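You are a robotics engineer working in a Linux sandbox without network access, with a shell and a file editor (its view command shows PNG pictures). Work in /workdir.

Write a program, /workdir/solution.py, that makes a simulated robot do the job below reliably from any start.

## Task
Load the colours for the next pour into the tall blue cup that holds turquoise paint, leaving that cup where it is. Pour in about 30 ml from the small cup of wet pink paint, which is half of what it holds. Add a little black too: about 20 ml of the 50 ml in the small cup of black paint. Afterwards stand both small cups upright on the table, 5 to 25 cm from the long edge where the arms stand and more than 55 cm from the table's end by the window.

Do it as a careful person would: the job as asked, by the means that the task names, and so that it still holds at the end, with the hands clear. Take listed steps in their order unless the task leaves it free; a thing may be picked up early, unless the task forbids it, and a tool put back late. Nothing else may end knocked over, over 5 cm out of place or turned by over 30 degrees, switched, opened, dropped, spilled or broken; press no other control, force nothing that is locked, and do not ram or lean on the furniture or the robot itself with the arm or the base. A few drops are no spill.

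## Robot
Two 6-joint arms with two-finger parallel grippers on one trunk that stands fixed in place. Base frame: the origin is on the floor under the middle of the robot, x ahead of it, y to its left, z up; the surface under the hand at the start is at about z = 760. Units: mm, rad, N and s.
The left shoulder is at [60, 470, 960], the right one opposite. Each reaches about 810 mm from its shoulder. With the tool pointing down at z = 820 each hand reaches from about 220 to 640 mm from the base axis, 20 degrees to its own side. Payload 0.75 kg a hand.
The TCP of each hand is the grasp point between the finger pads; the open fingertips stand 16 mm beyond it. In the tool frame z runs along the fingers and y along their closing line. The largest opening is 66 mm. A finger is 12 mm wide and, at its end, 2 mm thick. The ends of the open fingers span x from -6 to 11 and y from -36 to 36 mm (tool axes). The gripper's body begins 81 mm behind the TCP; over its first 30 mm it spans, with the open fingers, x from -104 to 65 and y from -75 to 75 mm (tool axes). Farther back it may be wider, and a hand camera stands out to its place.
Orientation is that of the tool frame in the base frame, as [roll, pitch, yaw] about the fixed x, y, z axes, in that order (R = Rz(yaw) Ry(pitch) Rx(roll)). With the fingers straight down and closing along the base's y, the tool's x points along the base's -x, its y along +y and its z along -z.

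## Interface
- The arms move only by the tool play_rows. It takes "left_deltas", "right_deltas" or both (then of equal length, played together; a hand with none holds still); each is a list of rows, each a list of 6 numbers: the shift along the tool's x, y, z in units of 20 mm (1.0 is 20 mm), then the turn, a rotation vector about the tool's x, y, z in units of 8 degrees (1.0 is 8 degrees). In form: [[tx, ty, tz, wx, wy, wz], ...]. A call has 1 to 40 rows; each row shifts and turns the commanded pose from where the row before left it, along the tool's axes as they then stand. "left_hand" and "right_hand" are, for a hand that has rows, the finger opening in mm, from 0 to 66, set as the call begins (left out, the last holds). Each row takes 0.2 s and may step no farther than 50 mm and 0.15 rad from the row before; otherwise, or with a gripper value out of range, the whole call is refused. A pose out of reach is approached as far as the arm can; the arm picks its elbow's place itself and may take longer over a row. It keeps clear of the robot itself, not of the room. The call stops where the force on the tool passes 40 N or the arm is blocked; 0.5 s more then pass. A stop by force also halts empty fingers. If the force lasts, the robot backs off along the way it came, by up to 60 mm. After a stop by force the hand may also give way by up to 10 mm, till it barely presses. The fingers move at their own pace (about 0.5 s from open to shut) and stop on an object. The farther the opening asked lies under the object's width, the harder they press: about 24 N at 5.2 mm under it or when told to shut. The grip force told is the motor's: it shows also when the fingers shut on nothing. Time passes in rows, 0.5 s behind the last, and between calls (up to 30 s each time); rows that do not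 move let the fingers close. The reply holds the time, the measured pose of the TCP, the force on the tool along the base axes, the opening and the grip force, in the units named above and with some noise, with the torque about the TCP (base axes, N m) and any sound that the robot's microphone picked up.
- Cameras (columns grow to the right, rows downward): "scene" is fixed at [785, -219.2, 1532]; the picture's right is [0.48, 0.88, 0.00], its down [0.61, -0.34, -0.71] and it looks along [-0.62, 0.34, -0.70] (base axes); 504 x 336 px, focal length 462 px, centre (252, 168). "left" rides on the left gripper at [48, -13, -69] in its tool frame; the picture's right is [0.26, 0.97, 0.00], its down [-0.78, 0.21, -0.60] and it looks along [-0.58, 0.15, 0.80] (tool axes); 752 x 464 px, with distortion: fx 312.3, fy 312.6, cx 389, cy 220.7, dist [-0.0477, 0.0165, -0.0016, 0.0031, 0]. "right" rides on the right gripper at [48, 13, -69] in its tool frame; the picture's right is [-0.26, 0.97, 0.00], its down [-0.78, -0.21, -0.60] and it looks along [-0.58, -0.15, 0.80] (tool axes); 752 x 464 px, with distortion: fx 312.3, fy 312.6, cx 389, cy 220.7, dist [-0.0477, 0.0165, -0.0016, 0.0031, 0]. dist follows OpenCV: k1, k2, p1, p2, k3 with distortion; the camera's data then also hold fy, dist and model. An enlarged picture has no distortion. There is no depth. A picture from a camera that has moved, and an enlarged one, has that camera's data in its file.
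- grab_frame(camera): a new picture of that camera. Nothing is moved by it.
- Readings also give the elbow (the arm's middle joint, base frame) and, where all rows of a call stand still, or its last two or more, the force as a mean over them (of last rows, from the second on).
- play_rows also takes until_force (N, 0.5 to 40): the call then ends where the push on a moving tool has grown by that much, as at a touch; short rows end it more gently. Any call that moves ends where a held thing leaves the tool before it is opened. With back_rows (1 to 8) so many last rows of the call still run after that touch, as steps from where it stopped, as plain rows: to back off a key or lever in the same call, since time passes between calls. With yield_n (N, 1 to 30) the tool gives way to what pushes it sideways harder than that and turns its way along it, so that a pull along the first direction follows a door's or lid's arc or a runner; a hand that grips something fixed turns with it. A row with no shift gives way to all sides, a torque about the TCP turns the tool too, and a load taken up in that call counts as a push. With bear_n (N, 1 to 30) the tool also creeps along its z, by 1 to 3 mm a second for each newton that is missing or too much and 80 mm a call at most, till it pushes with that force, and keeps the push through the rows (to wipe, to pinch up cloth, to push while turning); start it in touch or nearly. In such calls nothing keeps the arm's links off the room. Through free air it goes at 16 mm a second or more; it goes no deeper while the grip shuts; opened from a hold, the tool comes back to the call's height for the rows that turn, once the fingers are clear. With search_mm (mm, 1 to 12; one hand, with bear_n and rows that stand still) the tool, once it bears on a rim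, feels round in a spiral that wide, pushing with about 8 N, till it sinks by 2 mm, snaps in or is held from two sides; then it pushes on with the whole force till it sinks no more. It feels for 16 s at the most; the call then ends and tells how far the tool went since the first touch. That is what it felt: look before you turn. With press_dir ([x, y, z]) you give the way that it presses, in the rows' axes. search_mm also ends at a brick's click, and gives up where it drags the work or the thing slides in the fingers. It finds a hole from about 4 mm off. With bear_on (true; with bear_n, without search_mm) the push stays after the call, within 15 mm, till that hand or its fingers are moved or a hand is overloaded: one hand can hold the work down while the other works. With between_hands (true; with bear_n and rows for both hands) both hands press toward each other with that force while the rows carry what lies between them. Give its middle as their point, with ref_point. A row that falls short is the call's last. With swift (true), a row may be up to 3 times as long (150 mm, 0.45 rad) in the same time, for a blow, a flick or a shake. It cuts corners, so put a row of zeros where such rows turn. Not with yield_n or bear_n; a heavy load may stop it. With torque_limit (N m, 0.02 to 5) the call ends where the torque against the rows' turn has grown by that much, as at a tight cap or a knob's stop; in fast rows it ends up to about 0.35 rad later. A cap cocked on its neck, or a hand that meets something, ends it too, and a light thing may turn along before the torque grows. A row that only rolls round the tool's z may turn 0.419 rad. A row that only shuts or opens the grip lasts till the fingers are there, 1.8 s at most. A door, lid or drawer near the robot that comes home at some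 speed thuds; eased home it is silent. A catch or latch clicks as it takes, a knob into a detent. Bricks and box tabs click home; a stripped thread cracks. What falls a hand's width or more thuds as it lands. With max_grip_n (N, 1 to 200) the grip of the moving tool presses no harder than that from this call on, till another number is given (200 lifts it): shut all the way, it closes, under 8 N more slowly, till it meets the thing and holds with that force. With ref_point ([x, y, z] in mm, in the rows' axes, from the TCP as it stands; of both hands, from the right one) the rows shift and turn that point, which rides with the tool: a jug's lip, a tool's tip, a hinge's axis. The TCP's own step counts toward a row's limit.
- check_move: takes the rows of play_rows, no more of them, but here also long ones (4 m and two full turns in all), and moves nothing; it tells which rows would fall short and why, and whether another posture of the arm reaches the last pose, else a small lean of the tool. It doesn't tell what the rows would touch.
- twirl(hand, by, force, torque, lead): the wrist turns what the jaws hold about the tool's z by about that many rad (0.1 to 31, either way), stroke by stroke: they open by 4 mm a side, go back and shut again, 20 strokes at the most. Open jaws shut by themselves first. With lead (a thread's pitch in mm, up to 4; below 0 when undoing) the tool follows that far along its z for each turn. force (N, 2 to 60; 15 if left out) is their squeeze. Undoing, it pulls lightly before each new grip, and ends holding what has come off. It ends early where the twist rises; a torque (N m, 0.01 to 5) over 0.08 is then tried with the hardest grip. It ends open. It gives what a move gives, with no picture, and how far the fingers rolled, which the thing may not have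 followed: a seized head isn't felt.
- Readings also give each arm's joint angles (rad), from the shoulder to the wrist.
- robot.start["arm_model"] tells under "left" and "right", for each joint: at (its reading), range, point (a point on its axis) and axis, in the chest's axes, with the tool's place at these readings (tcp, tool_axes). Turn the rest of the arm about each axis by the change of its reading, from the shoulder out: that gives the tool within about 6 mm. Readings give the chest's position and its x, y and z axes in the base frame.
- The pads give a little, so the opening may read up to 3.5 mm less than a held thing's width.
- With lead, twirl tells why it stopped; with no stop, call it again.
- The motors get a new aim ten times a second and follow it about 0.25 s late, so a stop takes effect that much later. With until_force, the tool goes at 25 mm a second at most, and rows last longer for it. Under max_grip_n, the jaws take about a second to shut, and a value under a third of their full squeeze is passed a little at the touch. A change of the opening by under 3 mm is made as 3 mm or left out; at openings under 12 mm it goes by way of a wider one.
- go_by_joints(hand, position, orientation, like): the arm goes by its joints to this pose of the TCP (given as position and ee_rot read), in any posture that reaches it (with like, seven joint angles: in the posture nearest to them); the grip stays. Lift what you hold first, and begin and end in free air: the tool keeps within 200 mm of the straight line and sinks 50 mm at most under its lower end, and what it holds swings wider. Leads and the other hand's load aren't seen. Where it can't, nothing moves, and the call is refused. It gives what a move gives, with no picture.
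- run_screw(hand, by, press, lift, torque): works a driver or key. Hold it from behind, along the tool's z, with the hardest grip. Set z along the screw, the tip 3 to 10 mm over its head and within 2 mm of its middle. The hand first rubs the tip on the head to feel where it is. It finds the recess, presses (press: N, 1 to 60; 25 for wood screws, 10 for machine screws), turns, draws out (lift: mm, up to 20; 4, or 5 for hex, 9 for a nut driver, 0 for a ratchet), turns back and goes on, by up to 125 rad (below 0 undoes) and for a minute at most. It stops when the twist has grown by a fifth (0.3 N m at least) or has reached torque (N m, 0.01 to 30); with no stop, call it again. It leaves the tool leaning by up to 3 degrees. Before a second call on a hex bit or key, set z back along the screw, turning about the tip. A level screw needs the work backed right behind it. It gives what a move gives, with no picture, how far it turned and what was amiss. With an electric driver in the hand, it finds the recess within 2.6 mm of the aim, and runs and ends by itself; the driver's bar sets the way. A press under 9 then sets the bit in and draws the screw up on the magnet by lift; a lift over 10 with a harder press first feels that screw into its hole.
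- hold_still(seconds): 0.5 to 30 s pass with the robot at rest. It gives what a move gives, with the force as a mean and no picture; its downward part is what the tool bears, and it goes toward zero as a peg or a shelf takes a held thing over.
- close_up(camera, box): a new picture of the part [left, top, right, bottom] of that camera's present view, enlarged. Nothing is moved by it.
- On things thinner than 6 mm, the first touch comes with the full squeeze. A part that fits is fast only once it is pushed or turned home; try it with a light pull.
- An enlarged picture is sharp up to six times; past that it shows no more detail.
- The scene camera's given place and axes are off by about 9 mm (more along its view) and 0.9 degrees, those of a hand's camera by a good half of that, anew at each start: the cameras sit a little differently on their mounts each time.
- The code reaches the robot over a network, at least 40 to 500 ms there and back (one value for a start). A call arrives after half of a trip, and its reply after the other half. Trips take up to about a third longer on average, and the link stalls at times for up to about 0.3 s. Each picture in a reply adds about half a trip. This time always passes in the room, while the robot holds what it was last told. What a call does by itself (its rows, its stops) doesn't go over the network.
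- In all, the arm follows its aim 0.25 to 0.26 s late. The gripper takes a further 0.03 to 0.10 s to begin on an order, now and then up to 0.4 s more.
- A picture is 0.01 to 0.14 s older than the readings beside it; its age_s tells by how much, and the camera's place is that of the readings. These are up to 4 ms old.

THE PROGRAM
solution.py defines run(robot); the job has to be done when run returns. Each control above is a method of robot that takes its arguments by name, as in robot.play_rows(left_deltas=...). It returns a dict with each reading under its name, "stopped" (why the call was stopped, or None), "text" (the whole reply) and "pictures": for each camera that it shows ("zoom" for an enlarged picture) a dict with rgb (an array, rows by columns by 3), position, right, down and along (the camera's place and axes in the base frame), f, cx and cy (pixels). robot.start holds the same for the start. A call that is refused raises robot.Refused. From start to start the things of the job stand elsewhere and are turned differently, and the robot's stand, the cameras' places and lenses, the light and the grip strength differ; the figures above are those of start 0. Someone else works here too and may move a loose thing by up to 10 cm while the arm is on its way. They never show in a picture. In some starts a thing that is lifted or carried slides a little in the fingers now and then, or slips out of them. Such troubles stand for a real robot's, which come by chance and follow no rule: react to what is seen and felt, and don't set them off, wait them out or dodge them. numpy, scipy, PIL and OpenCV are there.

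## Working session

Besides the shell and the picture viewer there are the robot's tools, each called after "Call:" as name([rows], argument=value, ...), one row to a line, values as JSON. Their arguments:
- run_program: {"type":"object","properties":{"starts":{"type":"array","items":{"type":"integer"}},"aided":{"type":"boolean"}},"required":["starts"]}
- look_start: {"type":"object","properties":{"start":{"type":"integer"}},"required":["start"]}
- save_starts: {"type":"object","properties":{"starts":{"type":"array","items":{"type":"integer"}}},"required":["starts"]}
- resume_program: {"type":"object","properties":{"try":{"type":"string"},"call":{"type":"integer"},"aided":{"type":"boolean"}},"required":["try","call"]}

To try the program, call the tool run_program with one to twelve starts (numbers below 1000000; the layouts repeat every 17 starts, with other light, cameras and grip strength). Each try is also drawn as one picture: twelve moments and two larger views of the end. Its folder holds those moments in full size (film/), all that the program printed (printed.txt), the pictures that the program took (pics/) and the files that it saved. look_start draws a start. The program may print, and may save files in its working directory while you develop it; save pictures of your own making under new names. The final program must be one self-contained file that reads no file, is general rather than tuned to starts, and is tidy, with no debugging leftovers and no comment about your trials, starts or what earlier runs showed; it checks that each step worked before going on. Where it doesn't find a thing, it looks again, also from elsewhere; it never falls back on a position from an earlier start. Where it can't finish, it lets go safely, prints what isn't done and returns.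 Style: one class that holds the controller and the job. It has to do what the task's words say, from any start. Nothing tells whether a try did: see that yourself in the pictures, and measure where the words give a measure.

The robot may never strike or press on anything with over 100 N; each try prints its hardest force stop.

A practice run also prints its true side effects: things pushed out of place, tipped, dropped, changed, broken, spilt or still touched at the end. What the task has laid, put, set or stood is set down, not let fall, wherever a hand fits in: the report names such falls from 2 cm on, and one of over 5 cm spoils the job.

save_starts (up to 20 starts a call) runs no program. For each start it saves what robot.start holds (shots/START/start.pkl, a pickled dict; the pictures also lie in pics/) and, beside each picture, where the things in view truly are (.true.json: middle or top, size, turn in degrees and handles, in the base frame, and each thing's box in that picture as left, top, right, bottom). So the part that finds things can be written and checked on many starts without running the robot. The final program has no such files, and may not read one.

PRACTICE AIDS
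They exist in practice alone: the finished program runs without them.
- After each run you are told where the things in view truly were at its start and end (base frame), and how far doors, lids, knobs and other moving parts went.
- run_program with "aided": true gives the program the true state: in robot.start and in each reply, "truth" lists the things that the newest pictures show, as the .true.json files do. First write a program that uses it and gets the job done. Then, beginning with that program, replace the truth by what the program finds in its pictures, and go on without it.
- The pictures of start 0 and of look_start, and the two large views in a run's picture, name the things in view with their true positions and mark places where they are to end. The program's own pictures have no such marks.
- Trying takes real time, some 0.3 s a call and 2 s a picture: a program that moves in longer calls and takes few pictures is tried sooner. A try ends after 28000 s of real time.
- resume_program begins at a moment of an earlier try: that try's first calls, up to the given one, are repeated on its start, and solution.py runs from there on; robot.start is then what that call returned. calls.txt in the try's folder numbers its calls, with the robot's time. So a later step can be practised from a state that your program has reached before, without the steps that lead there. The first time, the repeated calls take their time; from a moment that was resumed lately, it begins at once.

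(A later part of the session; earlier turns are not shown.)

View /workdir/tmp/a.png

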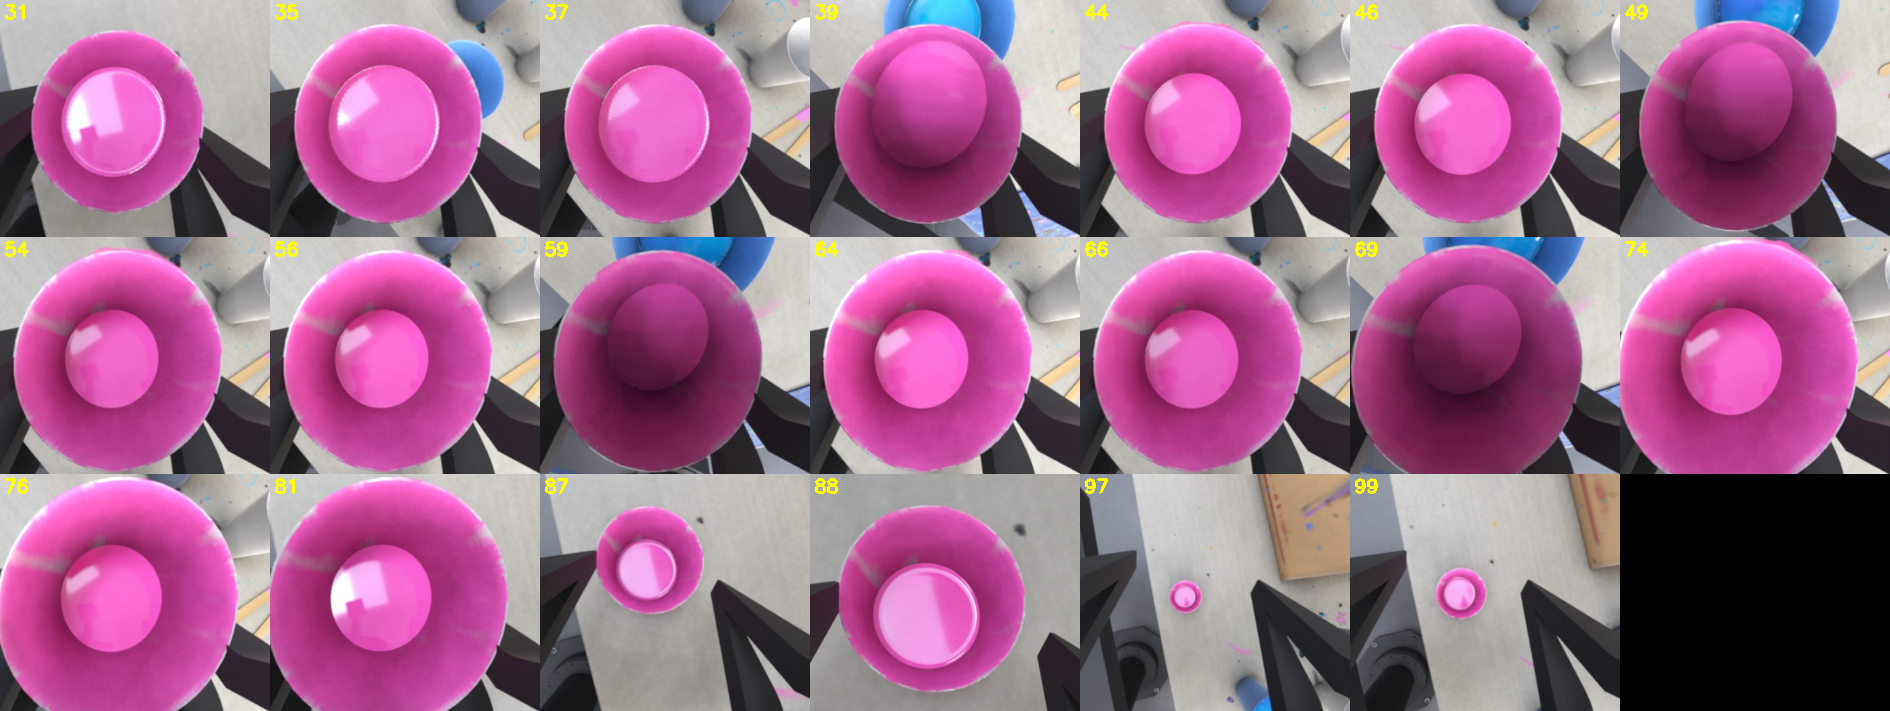

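```bash
cd /workdir; cmp dev/core.py solution.py; wc dev/core.py; sed -n 1,330p dev/core.py
```

```text
 1361  8657 74415 dev/core.py
"""Pours measured amounts of pink and black paint into the tall blue cup.

Each small cup is gripped from the side with the hand camera above it, so that the camera
sees the paint's edge on the cup's wall. That edge tells how much has been poured.
Lengths are in mm, angles in rad and amounts in ml, unless it says otherwise.
"""
import itertools
from types import SimpleNamespace

import cv2
import numpy as np
from scipy.ndimage import gaussian_filter
from scipy.optimize import brentq, least_squares
from scipy.spatial.transform import Rotation

UP = np.array([0.0, 0.0, 1.0])

# The job.
AMOUNTS = {"pink": 30.0, "black": 20.0}     # to pour, in this order
CLOSE_ENOUGH = 2.0
FROM_EDGE = (50.0, 250.0)                   # where the small cups are to stand
FROM_END = 550.0
ATTEMPTS = 12

# The things. A cup is its outer radius at the rim and at the foot, and its height.
TABLE_Z = 760.0
CUPS = {"blue": (44.0, 31.0, 110.0), "pink": (31.0, 21.0, 60.0),
        "white": (41.0, 28.0, 95.0), "black": (28.0, 19.0, 55.0)}
WALL, FLOOR = 0.6, 1.0

# The robot. Joint angles have the right arm's signs.
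UPPER_ARM, FOREARM, WRIST = 305.9, 300.0, 200.0
LEAN = 0.1958                               # of the upper arm at a reading of zero
STAND = np.array([[-220.0, -620.0, 770.0], [180.0, 620.0, 838.0]])    # corners of the plate under the arms
PARKED = np.array([220.0, 0.0, 150.0])      # from the shoulder
OPEN = 66.0
PAD_MIDDLE = 4.5                            # of the fingers along the tool's x
# How far a joint's command has to lead the joint before it moves down or up,
# and what each mm of the wrist's reach adds to that at the shoulder.
LEADS = np.array([[-4, -2, -16, -6, -3, -4], [4, 8, 2, 6, 5, 5]]) / 1000
LEADS_BY_REACH = np.outer([-0.092, -0.026], np.eye(6)[1]) / 1000

# Seeing.
SURE = 0.75                                 # the score from which a cup counts as found
SEEN = 0.4                                  # the share of a rim or of the paint's edge that has to show
STEADY = 15.0                               # how well the scene camera agrees with itself on a cup's place
NEAR = 35.0                                 # how well a hand's camera mostly agrees with it,
DISAGREEMENT = 52.0                         # and at worst
SHADING = 4.0                               # pixels; what changes more slowly is no edge
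NEARER = 0.007                              # what each mm nearer to the camera adds to a rim's score
LOOKOUT_Z = 1110.0
PANS = (0, 0.6, -0.6)                       # turns of a hand between pictures, as its fingers hide much
# The map of what stands on the table: its heights, and its cells along and across the table.
LAYERS = (0.0, 60.0, 125.0, 250.0)
MAP_CORNER, MAP_CELL, MAP_SHAPE = np.array([-900.0, -100.0]), 5.0, (360, 180)

# Gripping and carrying.
GRIP_FORCE = 10.0                           # N
SQUEEZED = 0.024                            # how oval that makes a cup
GRIP_DEPTH = 21.0                           # of the pads under the rim
GRIP_PAST_MIDDLE = 2.0
GRIP_SLOPES = (52, 46, 58)                  # of the fingers under the level, in degrees; the first is the best
YAWS = np.radians(np.arange(-180, 180, 5))
CARRY_HEIGHT = 150.0                        # of a cup's foot over the table
# The open hand's way to a cup, from where it grips: forward, sideways, up.
STAGES = np.array([[-15, 0, 270], [-15, 0, 150], [-20, 0, 56], [-38, 0, 44], [-38, 0, 4], [0, 0, 0]], float)
HIGH, LOW, OVER, BACK, BEHIND, AROUND = range(len(STAGES))

# Pouring.
PEEK_BEARINGS = np.radians([-60, 60])       # where a hand's camera sees past the held cup
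PEEK_DISTANCE = 110.0
POUR_SIDES = np.radians(np.arange(-45, 46, 15))    # of the lip, from straight ahead of the fingers
TILTS = np.radians([0, 10, 20, 30, 38, 46, 54, 62, 68])
LIP_PAST_MIDDLE = 3.0                       # of the blue cup
POUR_GAP = 20.0                             # between the blue rim and what is over it
TIGHT = 0.2                                 # a cup is first put elsewhere if pouring has less ease than this
CAUTION = np.radians(4)                     # held back from the tilt while a cup's true lean isn't known
WET_ARC = np.radians(140)                   # of a cup's wall after pouring
DOMED = 0.1                                 # the share that unsettled pink paint holds above its edge
ROUNDS = 8


class PaintLoader:
    """Controller and job. A step that didn't work raises RuntimeError."""

    def __init__(self, robot):
        self.robot = robot
        self.state = dict(robot.start)
        chest = np.array(self.state["chest position"])
        model = self.state["arm_model"]
        self.shoulder = {hand: chest + model[hand]["point"][1] for hand in model}
        self.limits = np.array(model["right"]["range"])[[0, 1, 3, 4, 5, 6]].T
        self.command = {hand: self.reading(hand) for hand in model}
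        self.level = {hand: np.eye(3) for hand in model}      # turns a hand's reading into its true axes
        self.mount = {hand: np.zeros(3) for hand in model}    # its camera's true place less the told one
        self.mount_sure = dict.fromkeys(model, 0.5)
        self.shift = np.zeros(3)    # brings what the scene camera sees to where the hands find it
        self.rims = {}              # cup: the middle of its rim
        self.sighted = {}           # cup: where the scene camera last saw that, without the shift
        self.table = None           # its long edge, and the place of its end along that
        self.clutter = []           # heights, each with a map of the distance to things that tall
        self.grip = None            # which hand works on which cup, and how it holds it
        self.wet_side = {}          # cup: the angle at which its paint has run out
        self.held_at_first = dict.fromkeys(AMOUNTS, 0.0)
        self.poured = dict.fromkeys(AMOUNTS, 0.0)

    # ------------------------------------------------------------------ geometry

    @staticmethod
    def turn(axis, angle):
        """Rotation matrices about the base's x (0), y (1) or z (2)."""
        angle = np.asarray(angle, float)
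        vector = angle.reshape(-1, 1) * np.eye(3)[axis]
        return Rotation.from_rotvec(vector).as_matrix().reshape(angle.shape + (3, 3))

    @staticmethod
    def heading(angle):
        angle = np.asarray(angle, float)
        return np.stack([np.cos(angle), np.sin(angle), np.zeros_like(angle)], -1)

    @staticmethod
    def yaw_of(frame):
        return np.arctan2(frame[1, 0], frame[0, 0])

    @staticmethod
    def wrap(angle):
        return (angle + np.pi) % (2 * np.pi) - np.pi

    @staticmethod
    def unit(vector):
        return vector / (np.linalg.norm(vector, axis=-1, keepdims=True) + 1e-12)

    @staticmethod
    def grid(*axes):
        return np.stack(np.meshgrid(*axes, indexing="ij"), -1).reshape(-1, len(axes))

    def onto(self, a, b):
        """The smallest rotation that takes direction a to direction b."""
        cross = np.cross(a, b)
        angle = np.arctan2(np.linalg.norm(cross), a @ b)
        return Rotation.from_rotvec(self.unit(cross) * angle).as_matrix()

    def inverse(self, hand, places, axes, branch):
        """Joint angles for tool poses; branch is the sign of the wrist's bend."""
        reach = places - WRIST * axes[..., 2] - self.shoulder[hand]
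        span = np.linalg.norm(reach, axis=-1)
        swing = np.arctan2(reach[..., 1], reach[..., 0])
        bend = np.arccos(np.clip((span**2 - UPPER_ARM**2 - FOREARM**2) / (2 * UPPER_ARM * FOREARM), -1, 1))
        lean = (np.arctan2(np.hypot(reach[..., 0], reach[..., 1]), reach[..., 2])
                - np.arctan2(FOREARM * np.sin(bend), UPPER_ARM + FOREARM * np.cos(bend)))
        rest = np.swapaxes(self.turn(2, swing) @ self.turn(1, lean + bend), -1, -2) @ axes
        return np.stack([swing, lean - LEAN, bend + LEAN,
                         np.arctan2(branch * rest[..., 1, 2], branch * rest[..., 0, 2]),
                         branch * np.arccos(np.clip(rest[..., 2, 2], -1, 1)),
                         np.arctan2(branch * rest[..., 2, 1], -branch * rest[..., 2, 0])], -1)

    def forward(self, hand, q):
        """TCP, tool axes and elbow for joint angles."""
        swing = self.turn(2, q[..., 0])
        elbow = self.shoulder[hand] + UPPER_ARM * (swing @ self.turn(1, q[..., 1] + LEAN))[..., 2]
        forearm = swing @ self.turn(1, q[..., 1] + q[..., 2])
        axes = forearm @ self.turn(2, q[..., 3]) @ self.turn(1, q[..., 4]) @ self.turn(2, q[..., 5])
        return elbow + FOREARM * forearm[..., 2] + WRIST * axes[..., 2], axes, elbow

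    @staticmethod
    def bore(kind, depth):
        """Inner radius of a cup at a depth under its rim."""
        top, foot, height = CUPS[kind]
        return top - WALL - (top - foot) * depth / height

    def volume(self, kind, depth, tilt=0.0):
        """Millilitres in a cup whose axis meets the paint's surface that far under the rim."""
        bottom = CUPS[kind][2] - FLOOR
        layers = (np.arange(200) + 0.5) * bottom / 200
        radius = self.bore(kind, layers)
        dry = np.clip((depth - layers) / np.tan(max(tilt, 0.02)) / radius, -1, 1)
        return np.mean(radius**2 * (np.arccos(dry) - dry * np.sqrt(1 - dry**2))) * bottom / 1000

    def tilt_keeping(self, kind, millilitres):
        """The tilt at which so much paint stays behind the lip."""
        lip = self.bore(kind, 0)
        return brentq(lambda tilt: self.volume(kind, lip * np.tan(tilt), tilt) - np.clip(millilitres, 3, 85), 0.03, 1.5)

    # ------------------------------------------------------------------ the arms

    def act(self, name, **arguments):
        try:
            reply = getattr(self.robot, name)(**arguments)
        except self.robot.Refused as refusal:
            raise RuntimeError(f"{name} was refused: {refusal}") from None
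        self.state.update(reply)
        return reply

    def reading(self, hand):
        return (np.array(self.state[hand + "_position"], float),
                Rotation.from_euler("xyz", self.state[hand + "_ee_rot"]).as_matrix())

    def pose(self, hand):
        place, axes = self.reading(hand)
        return place, self.level[hand] @ axes

    def branch(self, hand):
        return 1 if self.state[hand + "_joint angles"][5] >= 0 else -1

    @staticmethod
    def rows(start, places, axes):
        """The steps of play_rows that lead from a pose through these poses."""
        places = np.concatenate([start[0][None], places])
        axes = np.concatenate([start[1][None], axes])
        back = np.swapaxes(axes[:-1], 1, 2)
        shifts = (back @ np.diff(places, axis=0)[..., None])[..., 0]
        turns = np.degrees(Rotation.from_matrix(back @ axes[1:]).as_rotvec())
        return np.hstack([shifts / 20, turns / 8]).tolist()

    def play(self, hand, rows, **options):
        for first in range(0, len(rows), 40):
            reply = self.act("play_rows", **{hand + "_deltas": rows[first:first + 40]}, **options)
            if reply["stopped"] or "out of reach" in reply["text"]:
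                self.command[hand] = self.reading(hand)
                raise RuntimeError(f"the {hand} hand didn't get there: {reply['stopped'] or 'out of reach'}")

    def follow(self, hand, places, axes, speed=100.0, spin=25.0):
        """Moves through poses at so many mm and degrees a second, leading each joint by its friction."""
        here = self.reading(hand)
        places = np.concatenate([here[0][None], np.reshape(places, (-1, 3))])
        axes = np.concatenate([here[1][None], self.level[hand].T @ np.reshape(axes, (-1, 3, 3))])
        turns = Rotation.from_matrix(np.swapaxes(axes[:-1], 1, 2) @ axes[1:]).as_rotvec()
        seconds = np.maximum(np.linalg.norm(np.diff(places, axis=0), axis=1) / speed,
                             np.degrees(np.linalg.norm(turns, axis=1)) / spin)
        seconds = np.concatenate([[0], np.cumsum(seconds + 1e-6)])
        count = int(np.ceil(seconds[-1] / 0.2)) + 1
        pace = np.minimum(np.minimum(np.arange(count), np.arange(count)[::-1]) + 1, 2)
        at = np.interp(np.cumsum(pace) / pace.sum() * seconds[-1], seconds, np.arange(len(seconds)))
        leg = np.minimum(at.astype(int), len(turns) - 1)
        part = (at - leg)[:, None]
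        branch = self.branch(hand)
        wanted = self.inverse(hand, places[leg] + part * (places[leg + 1] - places[leg]),
                              axes[leg] @ Rotation.from_rotvec(part * turns[leg]).as_matrix(), branch)
        before = self.inverse(hand, *here, branch)
        lead = np.clip(self.inverse(hand, *self.command[hand], branch) - before, -0.08, 0.08)
        commands = []
        for q in wanted:
            down, up = LEADS + LEADS_BY_REACH * (UPPER_ARM * np.sin(q[1] + LEAN) + FOREARM * np.sin(q[1] + q[2]))
            needed = np.where(q > before, np.maximum(lead, up), np.minimum(lead, down))
            lead = lead + (needed - lead) * np.minimum(np.abs(q - before) / 0.004, 0.7)
            commands.append(q + lead)
            before = q
        places, axes, _ = self.forward(hand, np.array(commands))
        rows = self.rows(self.command[hand], places, axes)
        self.command[hand] = (places[-1], axes[-1])
        self.play(hand, rows)

    def settle(self, hand, place, axes, within=3.0, tries=2):
        """Corrects what the soft joints have left over."""
        for _ in range(tries):
            here, facing = self.pose(hand)
            off = Rotation.from_matrix(facing.T @ axes).magnitude()
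            if np.linalg.norm(here - place) < within and off < 0.01 * within:
                return
            self.follow(hand, place, axes, speed=40.0)

    def swing(self, hand, place, axes, branch=1, detour=True):
        """Takes an empty hand to a pose high over the table, in any posture."""
        self.level[hand] = np.eye(3)
        q = self.inverse(hand, place, axes, branch) * ([-1, 1, 1, -1, 1, -1] if hand == "left" else 1)
        try:
            reply = self.act("go_by_joints", hand=hand, position=place.tolist(), like=np.insert(q, 2, 0).tolist(),
                             orientation=Rotation.from_matrix(axes).as_euler("xyz").tolist())
        except RuntimeError:
            if not detour:
                raise
            angles = [self.inverse(hand, *pose, 1)[0] for pose in (self.reading(hand), (place, axes))]
            midway = self.turn(2, np.mean(angles))
            self.swing(hand, self.shoulder[hand] + midway @ PARKED, midway @ self.turn(1, np.pi), detour=False)
            return self.swing(hand, place, axes, branch, detour=False)
        self.command[hand] = self.reading(hand) if reply["stopped"] else (place, axes)
        if reply["stopped"]:
            raise RuntimeError(f"the {hand} arm was stopped: {reply['stopped']}")

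    def park(self, hand):
        place, axes = self.shoulder[hand] + PARKED, self.turn(1, np.pi)
        if np.linalg.norm(self.pose(hand)[0] - place) > 30:
            self.swing(hand, place, axes)

    def make_way(self, hand):
        for other in set(self.shoulder) - {hand}:
            self.park(other)

    def fingers(self, hand, opening, rows=4):
        self.play(hand, [[0.0] * 6] * rows, **{hand + "_hand": float(opening)}, max_grip_n=GRIP_FORCE)

    def wait(self, seconds):
        self.act("hold_still", seconds=float(seconds))

    # ------------------------------------------------------------------ pictures

    def view(self, picture, camera):
        """A picture with its camera, put where that has been found to be."""
        u, _, v = np.linalg.svd([picture["right"], picture["down"], picture["along"]])
        view = SimpleNamespace(image=np.asarray(picture["rgb"], np.float32), lens=picture.get("dist"),
                               focal=np.array([picture["f"], picture.get("fy", picture["f"])]),
                               centre=np.array([picture["cx"], picture["cy"]]) - 0.5,
                               place=np.array(picture["position"], float), axes=u @ v)
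        if camera == "scene":
            view.place += self.shift
        else:
            place, axes = self.reading(camera)
            offset = view.place - place + axes @ self.mount[camera]
            view.place = place + self.level[camera] @ offset
            view.axes = view.axes @ self.level[camera].T
        return view

    def look(self, camera):
        picture = self.act("grab_frame", camera=camera)["pictures"][camera]
        if camera != "scene" and self.mount_sure[camera] < 0.95 and self.state[camera + "_width"] > OPEN - 1:
            self.find_mount(camera, self.view(picture, camera))
        return self.view(picture, camera)

    def enlarge(self, camera, view, around, radius):
        """A closer picture of a ring that a view shows."""
        pixels = self.project(view, self.ring(around, radius))
        box = np.clip([pixels.min(0), pixels.max(0)], 0, view.image.shape[1::-1])
        reply = self.act("close_up", camera=camera, box=box.astype(int).ravel().tolist())
        return self.view(reply["pictures"]["zoom"], camera)

    def find_mount(self, hand, view):
        """Finds where a hand's camera truly sits from the outline of the open fingertips."""
        tip = np.array([[-0.7, 33, 16], [9.3, 33, 16], [9.3, 34.6, 16]])
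        ends = np.array([[tip[0], [-5.5, 33, -9]], tip[:2], [tip[2], [14.35, 45.4, -9]]])
        ends = np.concatenate([ends, ends * [1, -1, 1]])
```

```bash
cd /workdir; sed -n 330,720p dev/core.py
```

```text
        ends = np.concatenate([ends, ends * [1, -1, 1]])
        place, axes = self.pose(hand)
        outline = place + np.linspace(ends[:, 0], ends[:, 1], 14, axis=1)[:, 1:-1] @ axes.T
        pixels = self.project(view, outline)
        out = self.unit(pixels[:, -1] - pixels[:, 0])[:, ::-1] * [1, -1]
        middles = np.repeat(pixels.reshape(2, -1, 2).mean(1), 3, 0)
        out = np.repeat(out * np.sign((out * (pixels.mean(1) - middles)).sum(1))[:, None], 12, 0)
        light, offset = self.blur(view.image.max(-1), 1.0), np.zeros(3)
        for span, step, apart in ((12, 1.0, 3.0), (1.5, 0.25, 1.2)):
            offsets = offset + self.grid(*[np.arange(-span, span + 0.01, step)] * 3)
            pixels = self.project(view, outline.reshape(-1, 3) - offsets[:, None])
            outer, inner = self.sample(light, pixels + apart * out), self.sample(light, pixels - apart * out)
            contrast = np.clip((outer - inner) / (outer + inner + 10), -0.2, 0.5)
            best = contrast.mean(1).argmax()
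            offset, sure = offsets[best], np.mean(contrast[best] > 0.08)
        if sure > self.mount_sure[hand]:
            self.mount[hand], self.mount_sure[hand] = self.mount[hand] + offset @ axes, sure

    @staticmethod
    def project(view, points):
        local = (points - view.place) @ view.axes.T
        x, y = np.moveaxis(local[..., :2] / np.maximum(local[..., 2:], 1e-3), -1, 0)
        if view.lens is not None:
            k1, k2, p1, p2, k3 = view.lens
            r = np.minimum(x * x + y * y, 4)
            x, y = x * k + 2 * p1 * x * y + p2 * (r + 2 * x * x), y * k + p1 * (r + 2 * y * y) + 2 * p2 * x * y
        return np.clip(view.centre + view.focal * np.stack([x, y], -1), -1e4, 1e4)

    @staticmethod
    def within(view, pixels, margin=2):
        return ((pixels > margin) & (pixels < np.array(view.image.shape[1::-1]) - 1 - margin)).all(-1)

    @staticmethod
    def lookup(image, pixels):
        index = np.rint(pixels).astype(int)
        return image[np.clip(index[..., 1], 0, image.shape[0] - 1), np.clip(index[..., 0], 0, image.shape[1] - 1)]

    @staticmethod
    def sample(image, pixels):
        return cv2.remap(image, pixels.astype(np.float32), None, cv2.INTER_LINEAR, borderMode=cv2.BORDER_REPLICATE)

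    @staticmethod
    def blur(image, sigma):
        return cv2.GaussianBlur(image, (0, 0), sigma)

    def ring(self, centres, radius, count=32):
        return np.asarray(centres)[..., None, :] + radius * self.heading(np.arange(count) * 2 * np.pi / count)

    def normals(self, loop):
        return self.unit(np.roll(loop, -1, -2) - np.roll(loop, 1, -2))[..., ::-1] * [1, -1]

    def edge_field(self, view, sigma, floor=2.0):
        """The direction of the picture's edges as a doubled angle, of length near 1 where they are clear."""
        smooth = self.blur(view.image, max(0.6, sigma / 2))
        gx, gy = cv2.Sobel(smooth, -1, 1, 0) / 8, cv2.Sobel(smooth, -1, 0, 1) / 8
        tensor = self.blur(np.stack([gx * gx - gy * gy, 2 * gx * gy, gx * gx + gy * gy], -1).mean(2), sigma)
        return tensor[..., :2] / (tensor[..., 2:] + floor**2)

    def loop_score(self, view, field, loops):
        """How well each point of closed curves lies along an edge."""
        pixels = self.project(view, loops)
        nx, ny = np.moveaxis(self.normals(pixels), -1, 0)
        edge = self.lookup(field, pixels)
        return (edge[..., 0] * (nx * nx - ny * ny) + edge[..., 1] * 2 * nx * ny) * self.within(view, pixels)

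    def edges_near(self, view, image, loop, reach):
        """The strongest edge across each point of a closed curve: its pixel, normal and weight.

        In an image of one channel only edges count that are brighter inside the curve.
        """
        pixels = self.project(view, loop)
        normals = self.normals(pixels)[:, None]
        steps = np.linspace(-reach, reach, 41)
        across = pixels[:, None] + normals * steps[:, None]
        along = normals[..., ::-1] * [1, -1]
        change = sum(self.sample(image, across + normals / 2 + k * along)
                     - self.sample(image, across - normals / 2 + k * along) for k in (-2, 0, 2)) / 3
        strength = change if image.ndim == 2 else np.sqrt((change**2).mean(-1))
        best = (strength * np.exp(-0.5 * (steps / reach)**2)).argmax(1)
        each = np.arange(len(best))
        weight = np.clip(strength[each, best] / 3 - 0.3, 0, 1) * (best > 0) * (best < 40)
        return across[each, best], normals[:, 0], weight * self.within(view, pixels, reach)

    def fit_loops(self, view, images, loops, start, slack, reaches, first=None, usable=None):
        """Fits closed curves to the edges of an image each.

        Returns their parameters and, for each curve, the share of its visible part that lies on an edge.
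        """
        values, curves = start, first or loops(start)
        for reach in reaches:
            edges = [self.edges_near(view, image, curve, reach) for image, curve in zip(images, curves)]
            found, normals, weight = map(np.array, zip(*edges))
            if usable is not None:
                weight = weight * self.lookup(usable, found)

            def misses(x):
                return ((self.project(view, np.array(loops(x))) - found) * normals).sum(-1)

            values = least_squares(lambda x: np.append(misses(x) * weight, (x - start) / slack), values,
                                   loss="cauchy", f_scale=0.8, x_scale=slack, max_nfev=20).x
            curves = loops(values)
        hits = (np.abs(misses(values)) < 1.5) & (weight > 0.3)
        return values, hits.mean(1) / np.maximum(self.within(view, found).mean(1), 0.6)

    # ------------------------------------------------------------------ cups in pictures

    def tint(self, view, kind):
        """Where the picture has a cup's colour; the black paint's cup and the mixing cup are white."""
        r, g, b = np.moveaxis(self.blur(view.image, 0.8) + 4, -1, 0)
        pink = (r > 1.25 * g) & (b > 1.05 * g) & (r > b)
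        blue = (b > 1.35 * r) & (g > 1.08 * r)
        return {"pink": pink, "blue": blue}.get(kind, ~pink & ~blue & (r < 1.4 * b)).astype(np.float32)

    def spot(self, view, kind, around, span):
        """The likeliest rim of a standing cup within a span of a place: how sure it is (0 to 1), and its middle."""
        top, foot, height = CUPS[kind]
        step = max(top / 14, span / 250)
        middles = around + self.grid(*[np.arange(-span, span + 1, step)] * 2, [0])
        middles = middles[self.within(view, self.project(view, middles))]
        if self.table is not None:
            middles = middles[np.abs(self.on_table(middles)[:, 1] - 230) < 260]
        for other in set(self.rims) - {kind}:
            sight, rim = self.unit(middles - view.place), self.rims[other]
            middles = middles[np.linalg.norm(np.cross(sight, rim - view.place), axis=1) > 0.8 * CUPS[other][0]]
        tint = self.tint(view, kind)
        fill = self.lookup(tint, self.project(view, self.ring(middles, 0.8 * top, 8))).mean(-1)
        middles = middles[fill > 0.3]
        if not len(middles):
            return 0.0, around
        pixel = np.linalg.norm(middles.mean(0) - view.place) / view.focal[0]
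        field = self.edge_field(view, max(0.7, 0.4 * step / pixel), 1.5)
        middles = middles[np.argsort(-self.loop_score(view, field, self.ring(middles, top)).mean(-1))[:300]]
        sight = self.unit(middles - view.place)
        middles = np.concatenate([middles + sight * farther for farther in (-16, -8, 0, 8, 16)])
        rim = self.loop_score(view, field, self.ring(middles, top)).mean(-1)
        fill = self.lookup(tint, self.project(view, self.ring(middles, 0.8 * top, 16))).mean(-1)
        beyond = self.project(view, self.ring(middles, 1.5 * top, 16))
        if kind in ("pink", "blue"):
            score = 0.6 * rim + 0.4 * (fill - 0.5 * self.lookup(tint, beyond).mean(-1))
        else:
            alone = self.lookup(self.bare(view, self.front_strip()), beyond).mean(-1)
            score = 0.55 * rim + 0.25 * alone + 0.3 * self.contents(view, field, kind, middles) - 0.3 * (1 - fill)
        sight = middles[score.argmax()] - view.place
        return score.max(), view.place + sight * (around[2] - view.place[2]) / sight[2]

    def contents(self, view, field, kind, middles):
        """How clearly the paint's edge, or an empty cup's floor, shows through these rims."""
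        top, _, height = CUPS[kind]
        best = np.zeros(len(middles))
        for depth in np.arange(0.25, 0.8, 0.03) * height if kind == "black" else [height]:
            loops = self.ring(middles - depth * UP, self.bore(kind, depth))
            share = depth / (view.place[2] - loops[..., 2:])
            shown = np.linalg.norm(loops + share * (view.place - loops) - middles[:, None], axis=-1) < 0.85 * top
            best = np.maximum(best, (self.loop_score(view, field, loops) * shown).sum(1) / np.maximum(shown.sum(1), 10))
        return best

    def sharp_edges(self, view):
        """The picture with its soft shading taken out."""
        return SimpleNamespace(**{**vars(view), "image": view.image - self.blur(view.image, SHADING)})

    def fit_rim(self, view, kind, rim, frame, span, oval=0.0):
        """Finds a rim near where it is expected: its middle, and the share of it that was seen.

        The paint's edge looks like a rim that is farther away, so the nearer of two rings is preferred.
        """
        view, radius = self.sharp_edges(view), CUPS[kind][0] - WALL / 2
        pixel = np.linalg.norm(rim - view.place) / view.focal[0]
        step = max(span / 11, pixel)

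        def loop(x, count=96):
            return [x[:3] + self.ring(np.zeros(3), radius, count) * [1 + x[3], 1 - x[3], 1] @ frame.T]

        shifts = self.grid(*[np.arange(-span, span + 0.1, step)] * 2, np.arange(-16, 16.1, 2)) @ frame.T
        field = self.edge_field(view, max(1, 0.5 * step / pixel), 1.0)
        score = self.loop_score(view, field, shifts[:, None] + loop(np.append(rim, oval), 32)[0]).mean(-1)
        score += NEARER * shifts @ frame[:, 2]
        reaches = np.maximum(np.array([1.5, 0.8, 0.3]) * step / pixel, [4, 3, 2])
        smooth, fits = self.blur(view.image, 1.0), []
        for _ in range(4):
            best = score.argmax()
            score[np.linalg.norm(shifts - shifts[best], axis=1) < 2.1 * step] = -1
            values, hits = self.fit_loops(view, [smooth], loop, np.append(rim + shifts[best], oval),
                                          np.array([5, 5, 5, 0.02]), reaches)
            fits.append((values[:3], hits[0]))
        return max(fits, key=lambda fit: fit[1] + NEARER * fit[0] @ frame[:, 2])

    def paint_shade(self, view, kind, rim):
        """The picture as one channel that is brighter on the paint than on the wall, with the glints taken out."""
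        disc = cv2.getStructuringElement(cv2.MORPH_ELLIPSE, (15, 15))
        shade = np.log(cv2.morphologyEx(self.blur(view.image.mean(-1), 0.7), cv2.MORPH_OPEN, disc) + 20)
        if kind == "black":
            return self.blur(-100 * shade, 1.0)
        red, green, _ = np.moveaxis(view.image, -1, 0)
        clipped = min(3 * np.mean(self.lookup(red, self.project(view, self.ring(rim, 0.5 * CUPS[kind][0]))) > 245), 1)
        return self.blur(100 * (clipped * shade + (1 - clipped) * np.log(np.maximum(red - 0.18 * green, 20))), 1.0)

    def fit_paint(self, view, kind, rim, frame, oval, angles):
        """Fits a small cup's rim, and the paint's edge at these angles. Their sizes tell how deep the paint lies."""
        top, _, height = CUPS[kind]
        circle, shore = self.ring(np.zeros(3), 1.0, len(angles)), self.heading(angles) * [1 + oval, 1 - oval, 1]

        def loops(x):
            middle, lean, depth, rim_oval = x[:3], x[3:5], x[5], x[6]
            return [middle + (top - WALL / 2) * circle * [1 + rim_oval, 1 - rim_oval, 1] @ frame.T,
                    middle + (depth * np.append(lean, -1) + self.bore(kind, depth) * shore) @ frame.T]

        shade = self.paint_shade(view, kind, rim)
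        rise = np.stack([cv2.Sobel(shade, -1, 1, 0), cv2.Sobel(shade, -1, 0, 1)], -1) / 8
        step = 1.5 * np.linalg.norm(rim - height / 2 * UP - view.place) / view.focal[0]
        shifts = self.grid(*[np.arange(-6, 6.01, step)] * 2, [0])
        options = []
        for depth in np.arange(0.2 * height, 0.9 * height, 1.5 * step):
            start = np.array([*rim, 0, 0, depth, oval])
            edge = loops(start)[1]
            pixels = self.project(view, edge[::2])
            moves = self.project(view, edge.mean(0) + shifts) - self.project(view, edge.mean(0))
            inward = (self.lookup(rise, pixels + moves[:, None]) * self.normals(pixels)).sum(-1)
            score = np.tanh(inward / 4).mean(-1)
            options.append((score.max(), start, edge + shifts[score.argmax()]))
        sure, start, edge = max(options, key=lambda option: option[0])
        values, _ = self.fit_loops(view, [self.blur(self.sharp_edges(view).image, 1.0), shade], loops, start,
                                   np.array([5, 5, 5, 0.1, 0.1, 3, 0.02]), (4, 3, 2.5), [loops(start)[0], edge])
        return SimpleNamespace(rim=values[:3], axis=frame @ self.unit(np.append(-values[3:5], 1)), sure=sure,
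                               paint=self.volume(kind, values[5]), edge=loops(values)[1])

    def jagged(self, view, edge):
        """Whether the paint is more uneven along its edge than the grain of the wall outside explains."""
        pixels = self.project(view, edge)
        across = pixels + self.normals(pixels) * np.arange(-10, 10, 0.5)[:, None, None]
        strip = self.sample(view.image.mean(-1), across[:, 2:-2])
        bumps = np.abs(gaussian_filter(strip, 1.5, order=(0, 2)))[:, 4:-4]
        contrast = abs(np.median(strip[24:30] - strip[10:16]))
        return np.median(bumps[18:].max(0)) > 1.3 * (np.median(bumps[:14].max(0)) + contrast / 150)

    def read_cup(self, view, kind, rim, frame, span, oval=0.0, wet_side=None):
        """A small upright cup from close above: its rim's middle, its axis and its paint; None if not seen clearly.

        Pink paint looks less where it blends into the wet wall, and while it is unsettled and domed.
        """
        rim, seen = self.fit_rim(view, kind, rim, frame, span, oval)
        if seen < SEEN:
            return None
        cup = self.fit_paint(view, kind, rim, frame, oval, np.linspace(0, 2 * np.pi, 128, endpoint=False))
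        if kind == "pink" and wet_side is not None:
            angles = wet_side + np.linspace(WET_ARC / 2, 2 * np.pi - WET_ARC / 2, 128)
            dry = self.fit_paint(view, kind, rim, frame, oval, angles)
            cup.paint = max(cup.paint, dry.paint) * (1 + DOMED * self.jagged(view, dry.edge))
        return cup if cup.sure > SEEN else None

    def held(self, grip):
        """The held cup's rim and frame, by the hand's reading."""
        place, axes = self.pose(grip.hand)
        frame = axes @ grip.axes.T
        return place - frame @ grip.place, frame

    def uncovered(self, grip, view):
        """The part of the hand's picture that the held cup leaves free."""
        rim, frame = self.held(grip)
        outline = self.project(view, rim + self.ring(np.zeros(3), CUPS[grip.kind][0] + 1.5) @ frame.T)
        return cv2.fillPoly(np.ones(view.image.shape[:2], np.uint8), [np.int32(outline)], 0)

    def blue_beside(self, grip, view):
        """The blue cup's rim from the arc that shows beside the held cup, or None."""
        free, tint, radius = self.uncovered(grip, view), self.tint(view, "blue"), CUPS["blue"][0]
        middles = self.rims["blue"] + self.grid(*[np.arange(-120, 121, 2.5)] * 2, [0])
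        inner, outer = (self.project(view, self.ring(middles, radius + off, 72)) for off in (-3, 3))
        shown = np.all([self.within(view, pixels) & self.lookup(free, pixels) for pixels in (inner, outer)], 0)
        arc = ((self.lookup(tint, inner) - self.lookup(tint, outer)) * shown).mean(-1)
        values, hits = self.fit_loops(view, [self.blur(view.image, 1.0)], lambda x: [self.ring(x, radius, 144)],
                                      middles[arc.argmax()], np.array([5, 5, 1.5]), (6, 4, 2), usable=free)
        return np.append(values[:2], self.rims["blue"][2]) if arc.max() > 0.2 and hits[0] > 0.13 else None

    # ------------------------------------------------------------------ the table

    def on_table(self, points):
        """Distances along the long edge, away from the window, and in from that edge."""
        return (points - self.table.origin) @ self.table.axes.T

    def from_table(self, places):
        return self.table.origin + np.asarray(places) @ self.table.axes

    def bare(self, view, patch):
        """Where the picture has the colour of the table top, which most of a patch of points lies on."""
        colours = np.log(self.blur(view.image, 1.0) + 6)
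        light = colours.mean(-1)
        hue = np.stack([colours[..., 0] - colours[..., 2], colours[..., 1] - light], -1)
        pixels = self.project(view, patch)
        pixels = pixels[self.within(view, pixels)]
        pixels = pixels[np.abs(self.lookup(hue, pixels)).max(-1) < 0.3]
        if len(pixels) < 10:
            return np.zeros_like(light)
        lights = self.lookup(light, pixels)
        pixels = pixels[lights > np.percentile(lights, 90) - 0.25]
        darker = np.median(self.lookup(light, pixels)) - light
        tinge = np.linalg.norm((hue - np.median(self.lookup(hue, pixels), 0)) * [1, 2], axis=-1)
        return (np.clip(3.5 - np.abs(darker) / 0.15, 0, 1) * np.clip(3 - tinge / 0.04, 0, 1)).astype(np.float32)

    def find_edge(self, view, rim):
        """Sets the table's long edge from the line between its top and the floor, on the robot's side of a cup."""
        foot = np.append(rim[:2], TABLE_Z)
        bare = self.bare(view, foot + self.grid(*[np.arange(-200, 201, 10.0)] * 2, [0]))
        best = (0.0, 0.0, 0.0)
        distances, spread = np.arange(-20, 520, 2.0), np.arange(-600, 601, 15.0)
        for angle in np.radians(np.arange(-70, 70.1, 0.5)):
            points = foot + self.grid(-distances, spread) @ self.heading([angle, angle + np.pi / 2])
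            pixels = self.project(view, points).reshape(len(distances), -1, 2)
            seen, top = self.within(view, pixels), self.lookup(bare, pixels)
            inner, outer = slice(0, -20), slice(20, None)
            step = np.minimum(top[inner], top[7:-13]) - np.maximum(top[13:-7], top[outer])
            length = 15 * (np.maximum(step, -0.2) * seen[inner] * seen[outer]).sum(1)
            length = np.convolve(length, np.ones(5) / 5, "same")
            best = max(best, (length.max(), angle, distances[length.argmax() + 10]))
        length, angle, distance = best
        if length > 150:
            self.table = SimpleNamespace(origin=foot - distance * self.heading(angle), end=0.0,
                                         axes=self.heading([angle + np.pi / 2, angle]))

    def lookout(self, along):
        """A hand's pictures of a stretch of the table, from high over its edge."""
        offsets = self.grid(np.arange(-500, 501, 50.0), np.arange(-160, 101, 40.0))
        places = self.from_table(offsets + [along, 0])
        aim = self.from_table([along, 280]) - places
        axes = self.turn(2, np.arctan2(aim[:, 1], aim[:, 0])) @ self.turn(1, np.pi)
        places[:, 2] = LOOKOUT_Z
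        options = []
        for hand in self.shoulder:
            ease = self.ease(SimpleNamespace(hand=hand, branch=1, kind=None), places[:, None], axes[:, None], False)
            merit = np.minimum(ease, 0.6) - np.hypot(*(offsets + [0, 80]).T) / 300
            options += [(merit[i], hand, i) for i in np.flatnonzero((ease > 0.2) & (places[:, 0] > 40))]
        for _, hand, i in sorted(options, reverse=True)[:40:8]:
            try:
                self.make_way(hand)
                self.swing(hand, places[i], axes[i])
                return self.align(self.pan(hand))
            except RuntimeError as trouble:
                print(f"Looking from another place, as {trouble}.")
        return []

    def pan(self, hand):
        place, axes = self.pose(hand)
        views = []
        for angle in PANS:
            if angle:
                self.follow(hand, place, self.turn(2, angle) @ axes, spin=40.0)
            views.append(self.look(hand))
        return views

    def align(self, views):
        """Turns a hand's pictures so that the cups known already lie where they show them."""
        seen, known = list(0.03 * np.eye(3)), list(0.03 * np.eye(3))
        for view, kind in itertools.product(views, set(self.rims) - {"white"}):
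            sight = self.rims[kind] - view.place
            sure, rim = self.spot(view, kind, self.rims[kind], 0.13 * (sight @ sight) / abs(sight[2]))
            if sure > SURE:
                seen.append(self.unit(rim - view.place))
                known.append(self.unit(sight))
        turn = Rotation.align_vectors(known, seen)[0]
        for view in views if turn.magnitude() < 0.16 else []:
            view.axes = view.axes @ turn.as_matrix().T
        return views

    def find_cups(self, views, kinds):
        """Notes those of the cups that some picture shows clearly."""
        for kind in kinds:
            around = np.array([450.0, 0.0, TABLE_Z + CUPS[kind][2]])
            sure, rim = max((self.spot(view, kind, around, 850) for view in views), key=lambda s: s[0], default=(0, 0))
            if sure > SURE - 0.1 * (kind == "white"):
                self.rims[kind] = rim

    def front_strip(self):
        return self.from_table(self.grid(np.arange(-900, 601, 20.0), np.arange(30, 400, 20.0)))

    def flat(self, view):
        """Where the picture shows the table top or the blue cloth on it."""
        r, g, b = np.moveaxis(self.blur(view.image, 0.8), -1, 0)
        cloth = cv2.morphologyEx(((b > 1.75 * r) & (b > 1.4 * g)).astype(np.uint8), cv2.MORPH_CLOSE, np.ones((9, 9)))
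        return (self.bare(view, self.front_strip()) > 0.7) | (cloth > 0)

    def find_end(self, view):
        """The table's end by the window, a line across it with table on the near side only: its length and place."""
        flat = self.flat(view)
        alongs, inwards = np.arange(-1500, -100, 3.0), np.arange(20, 700, 10.0)
        best = (0.0, 0.0)
        for skew in np.arange(-0.1, 0.101, 0.01):
            places = self.grid(alongs, inwards)
            places[:, 0] += skew * (places[:, 1] - 150)
            pixels = self.project(view, self.from_table(places)).reshape(len(alongs), -1, 2)
            seen = self.within(view, pixels)
            top = self.lookup(flat, pixels) & seen
            length = 10 * (top[7:] & top[5:-2] & ~top[2:-5] & ~top[:-7] & seen[:-7]).sum(1)
```

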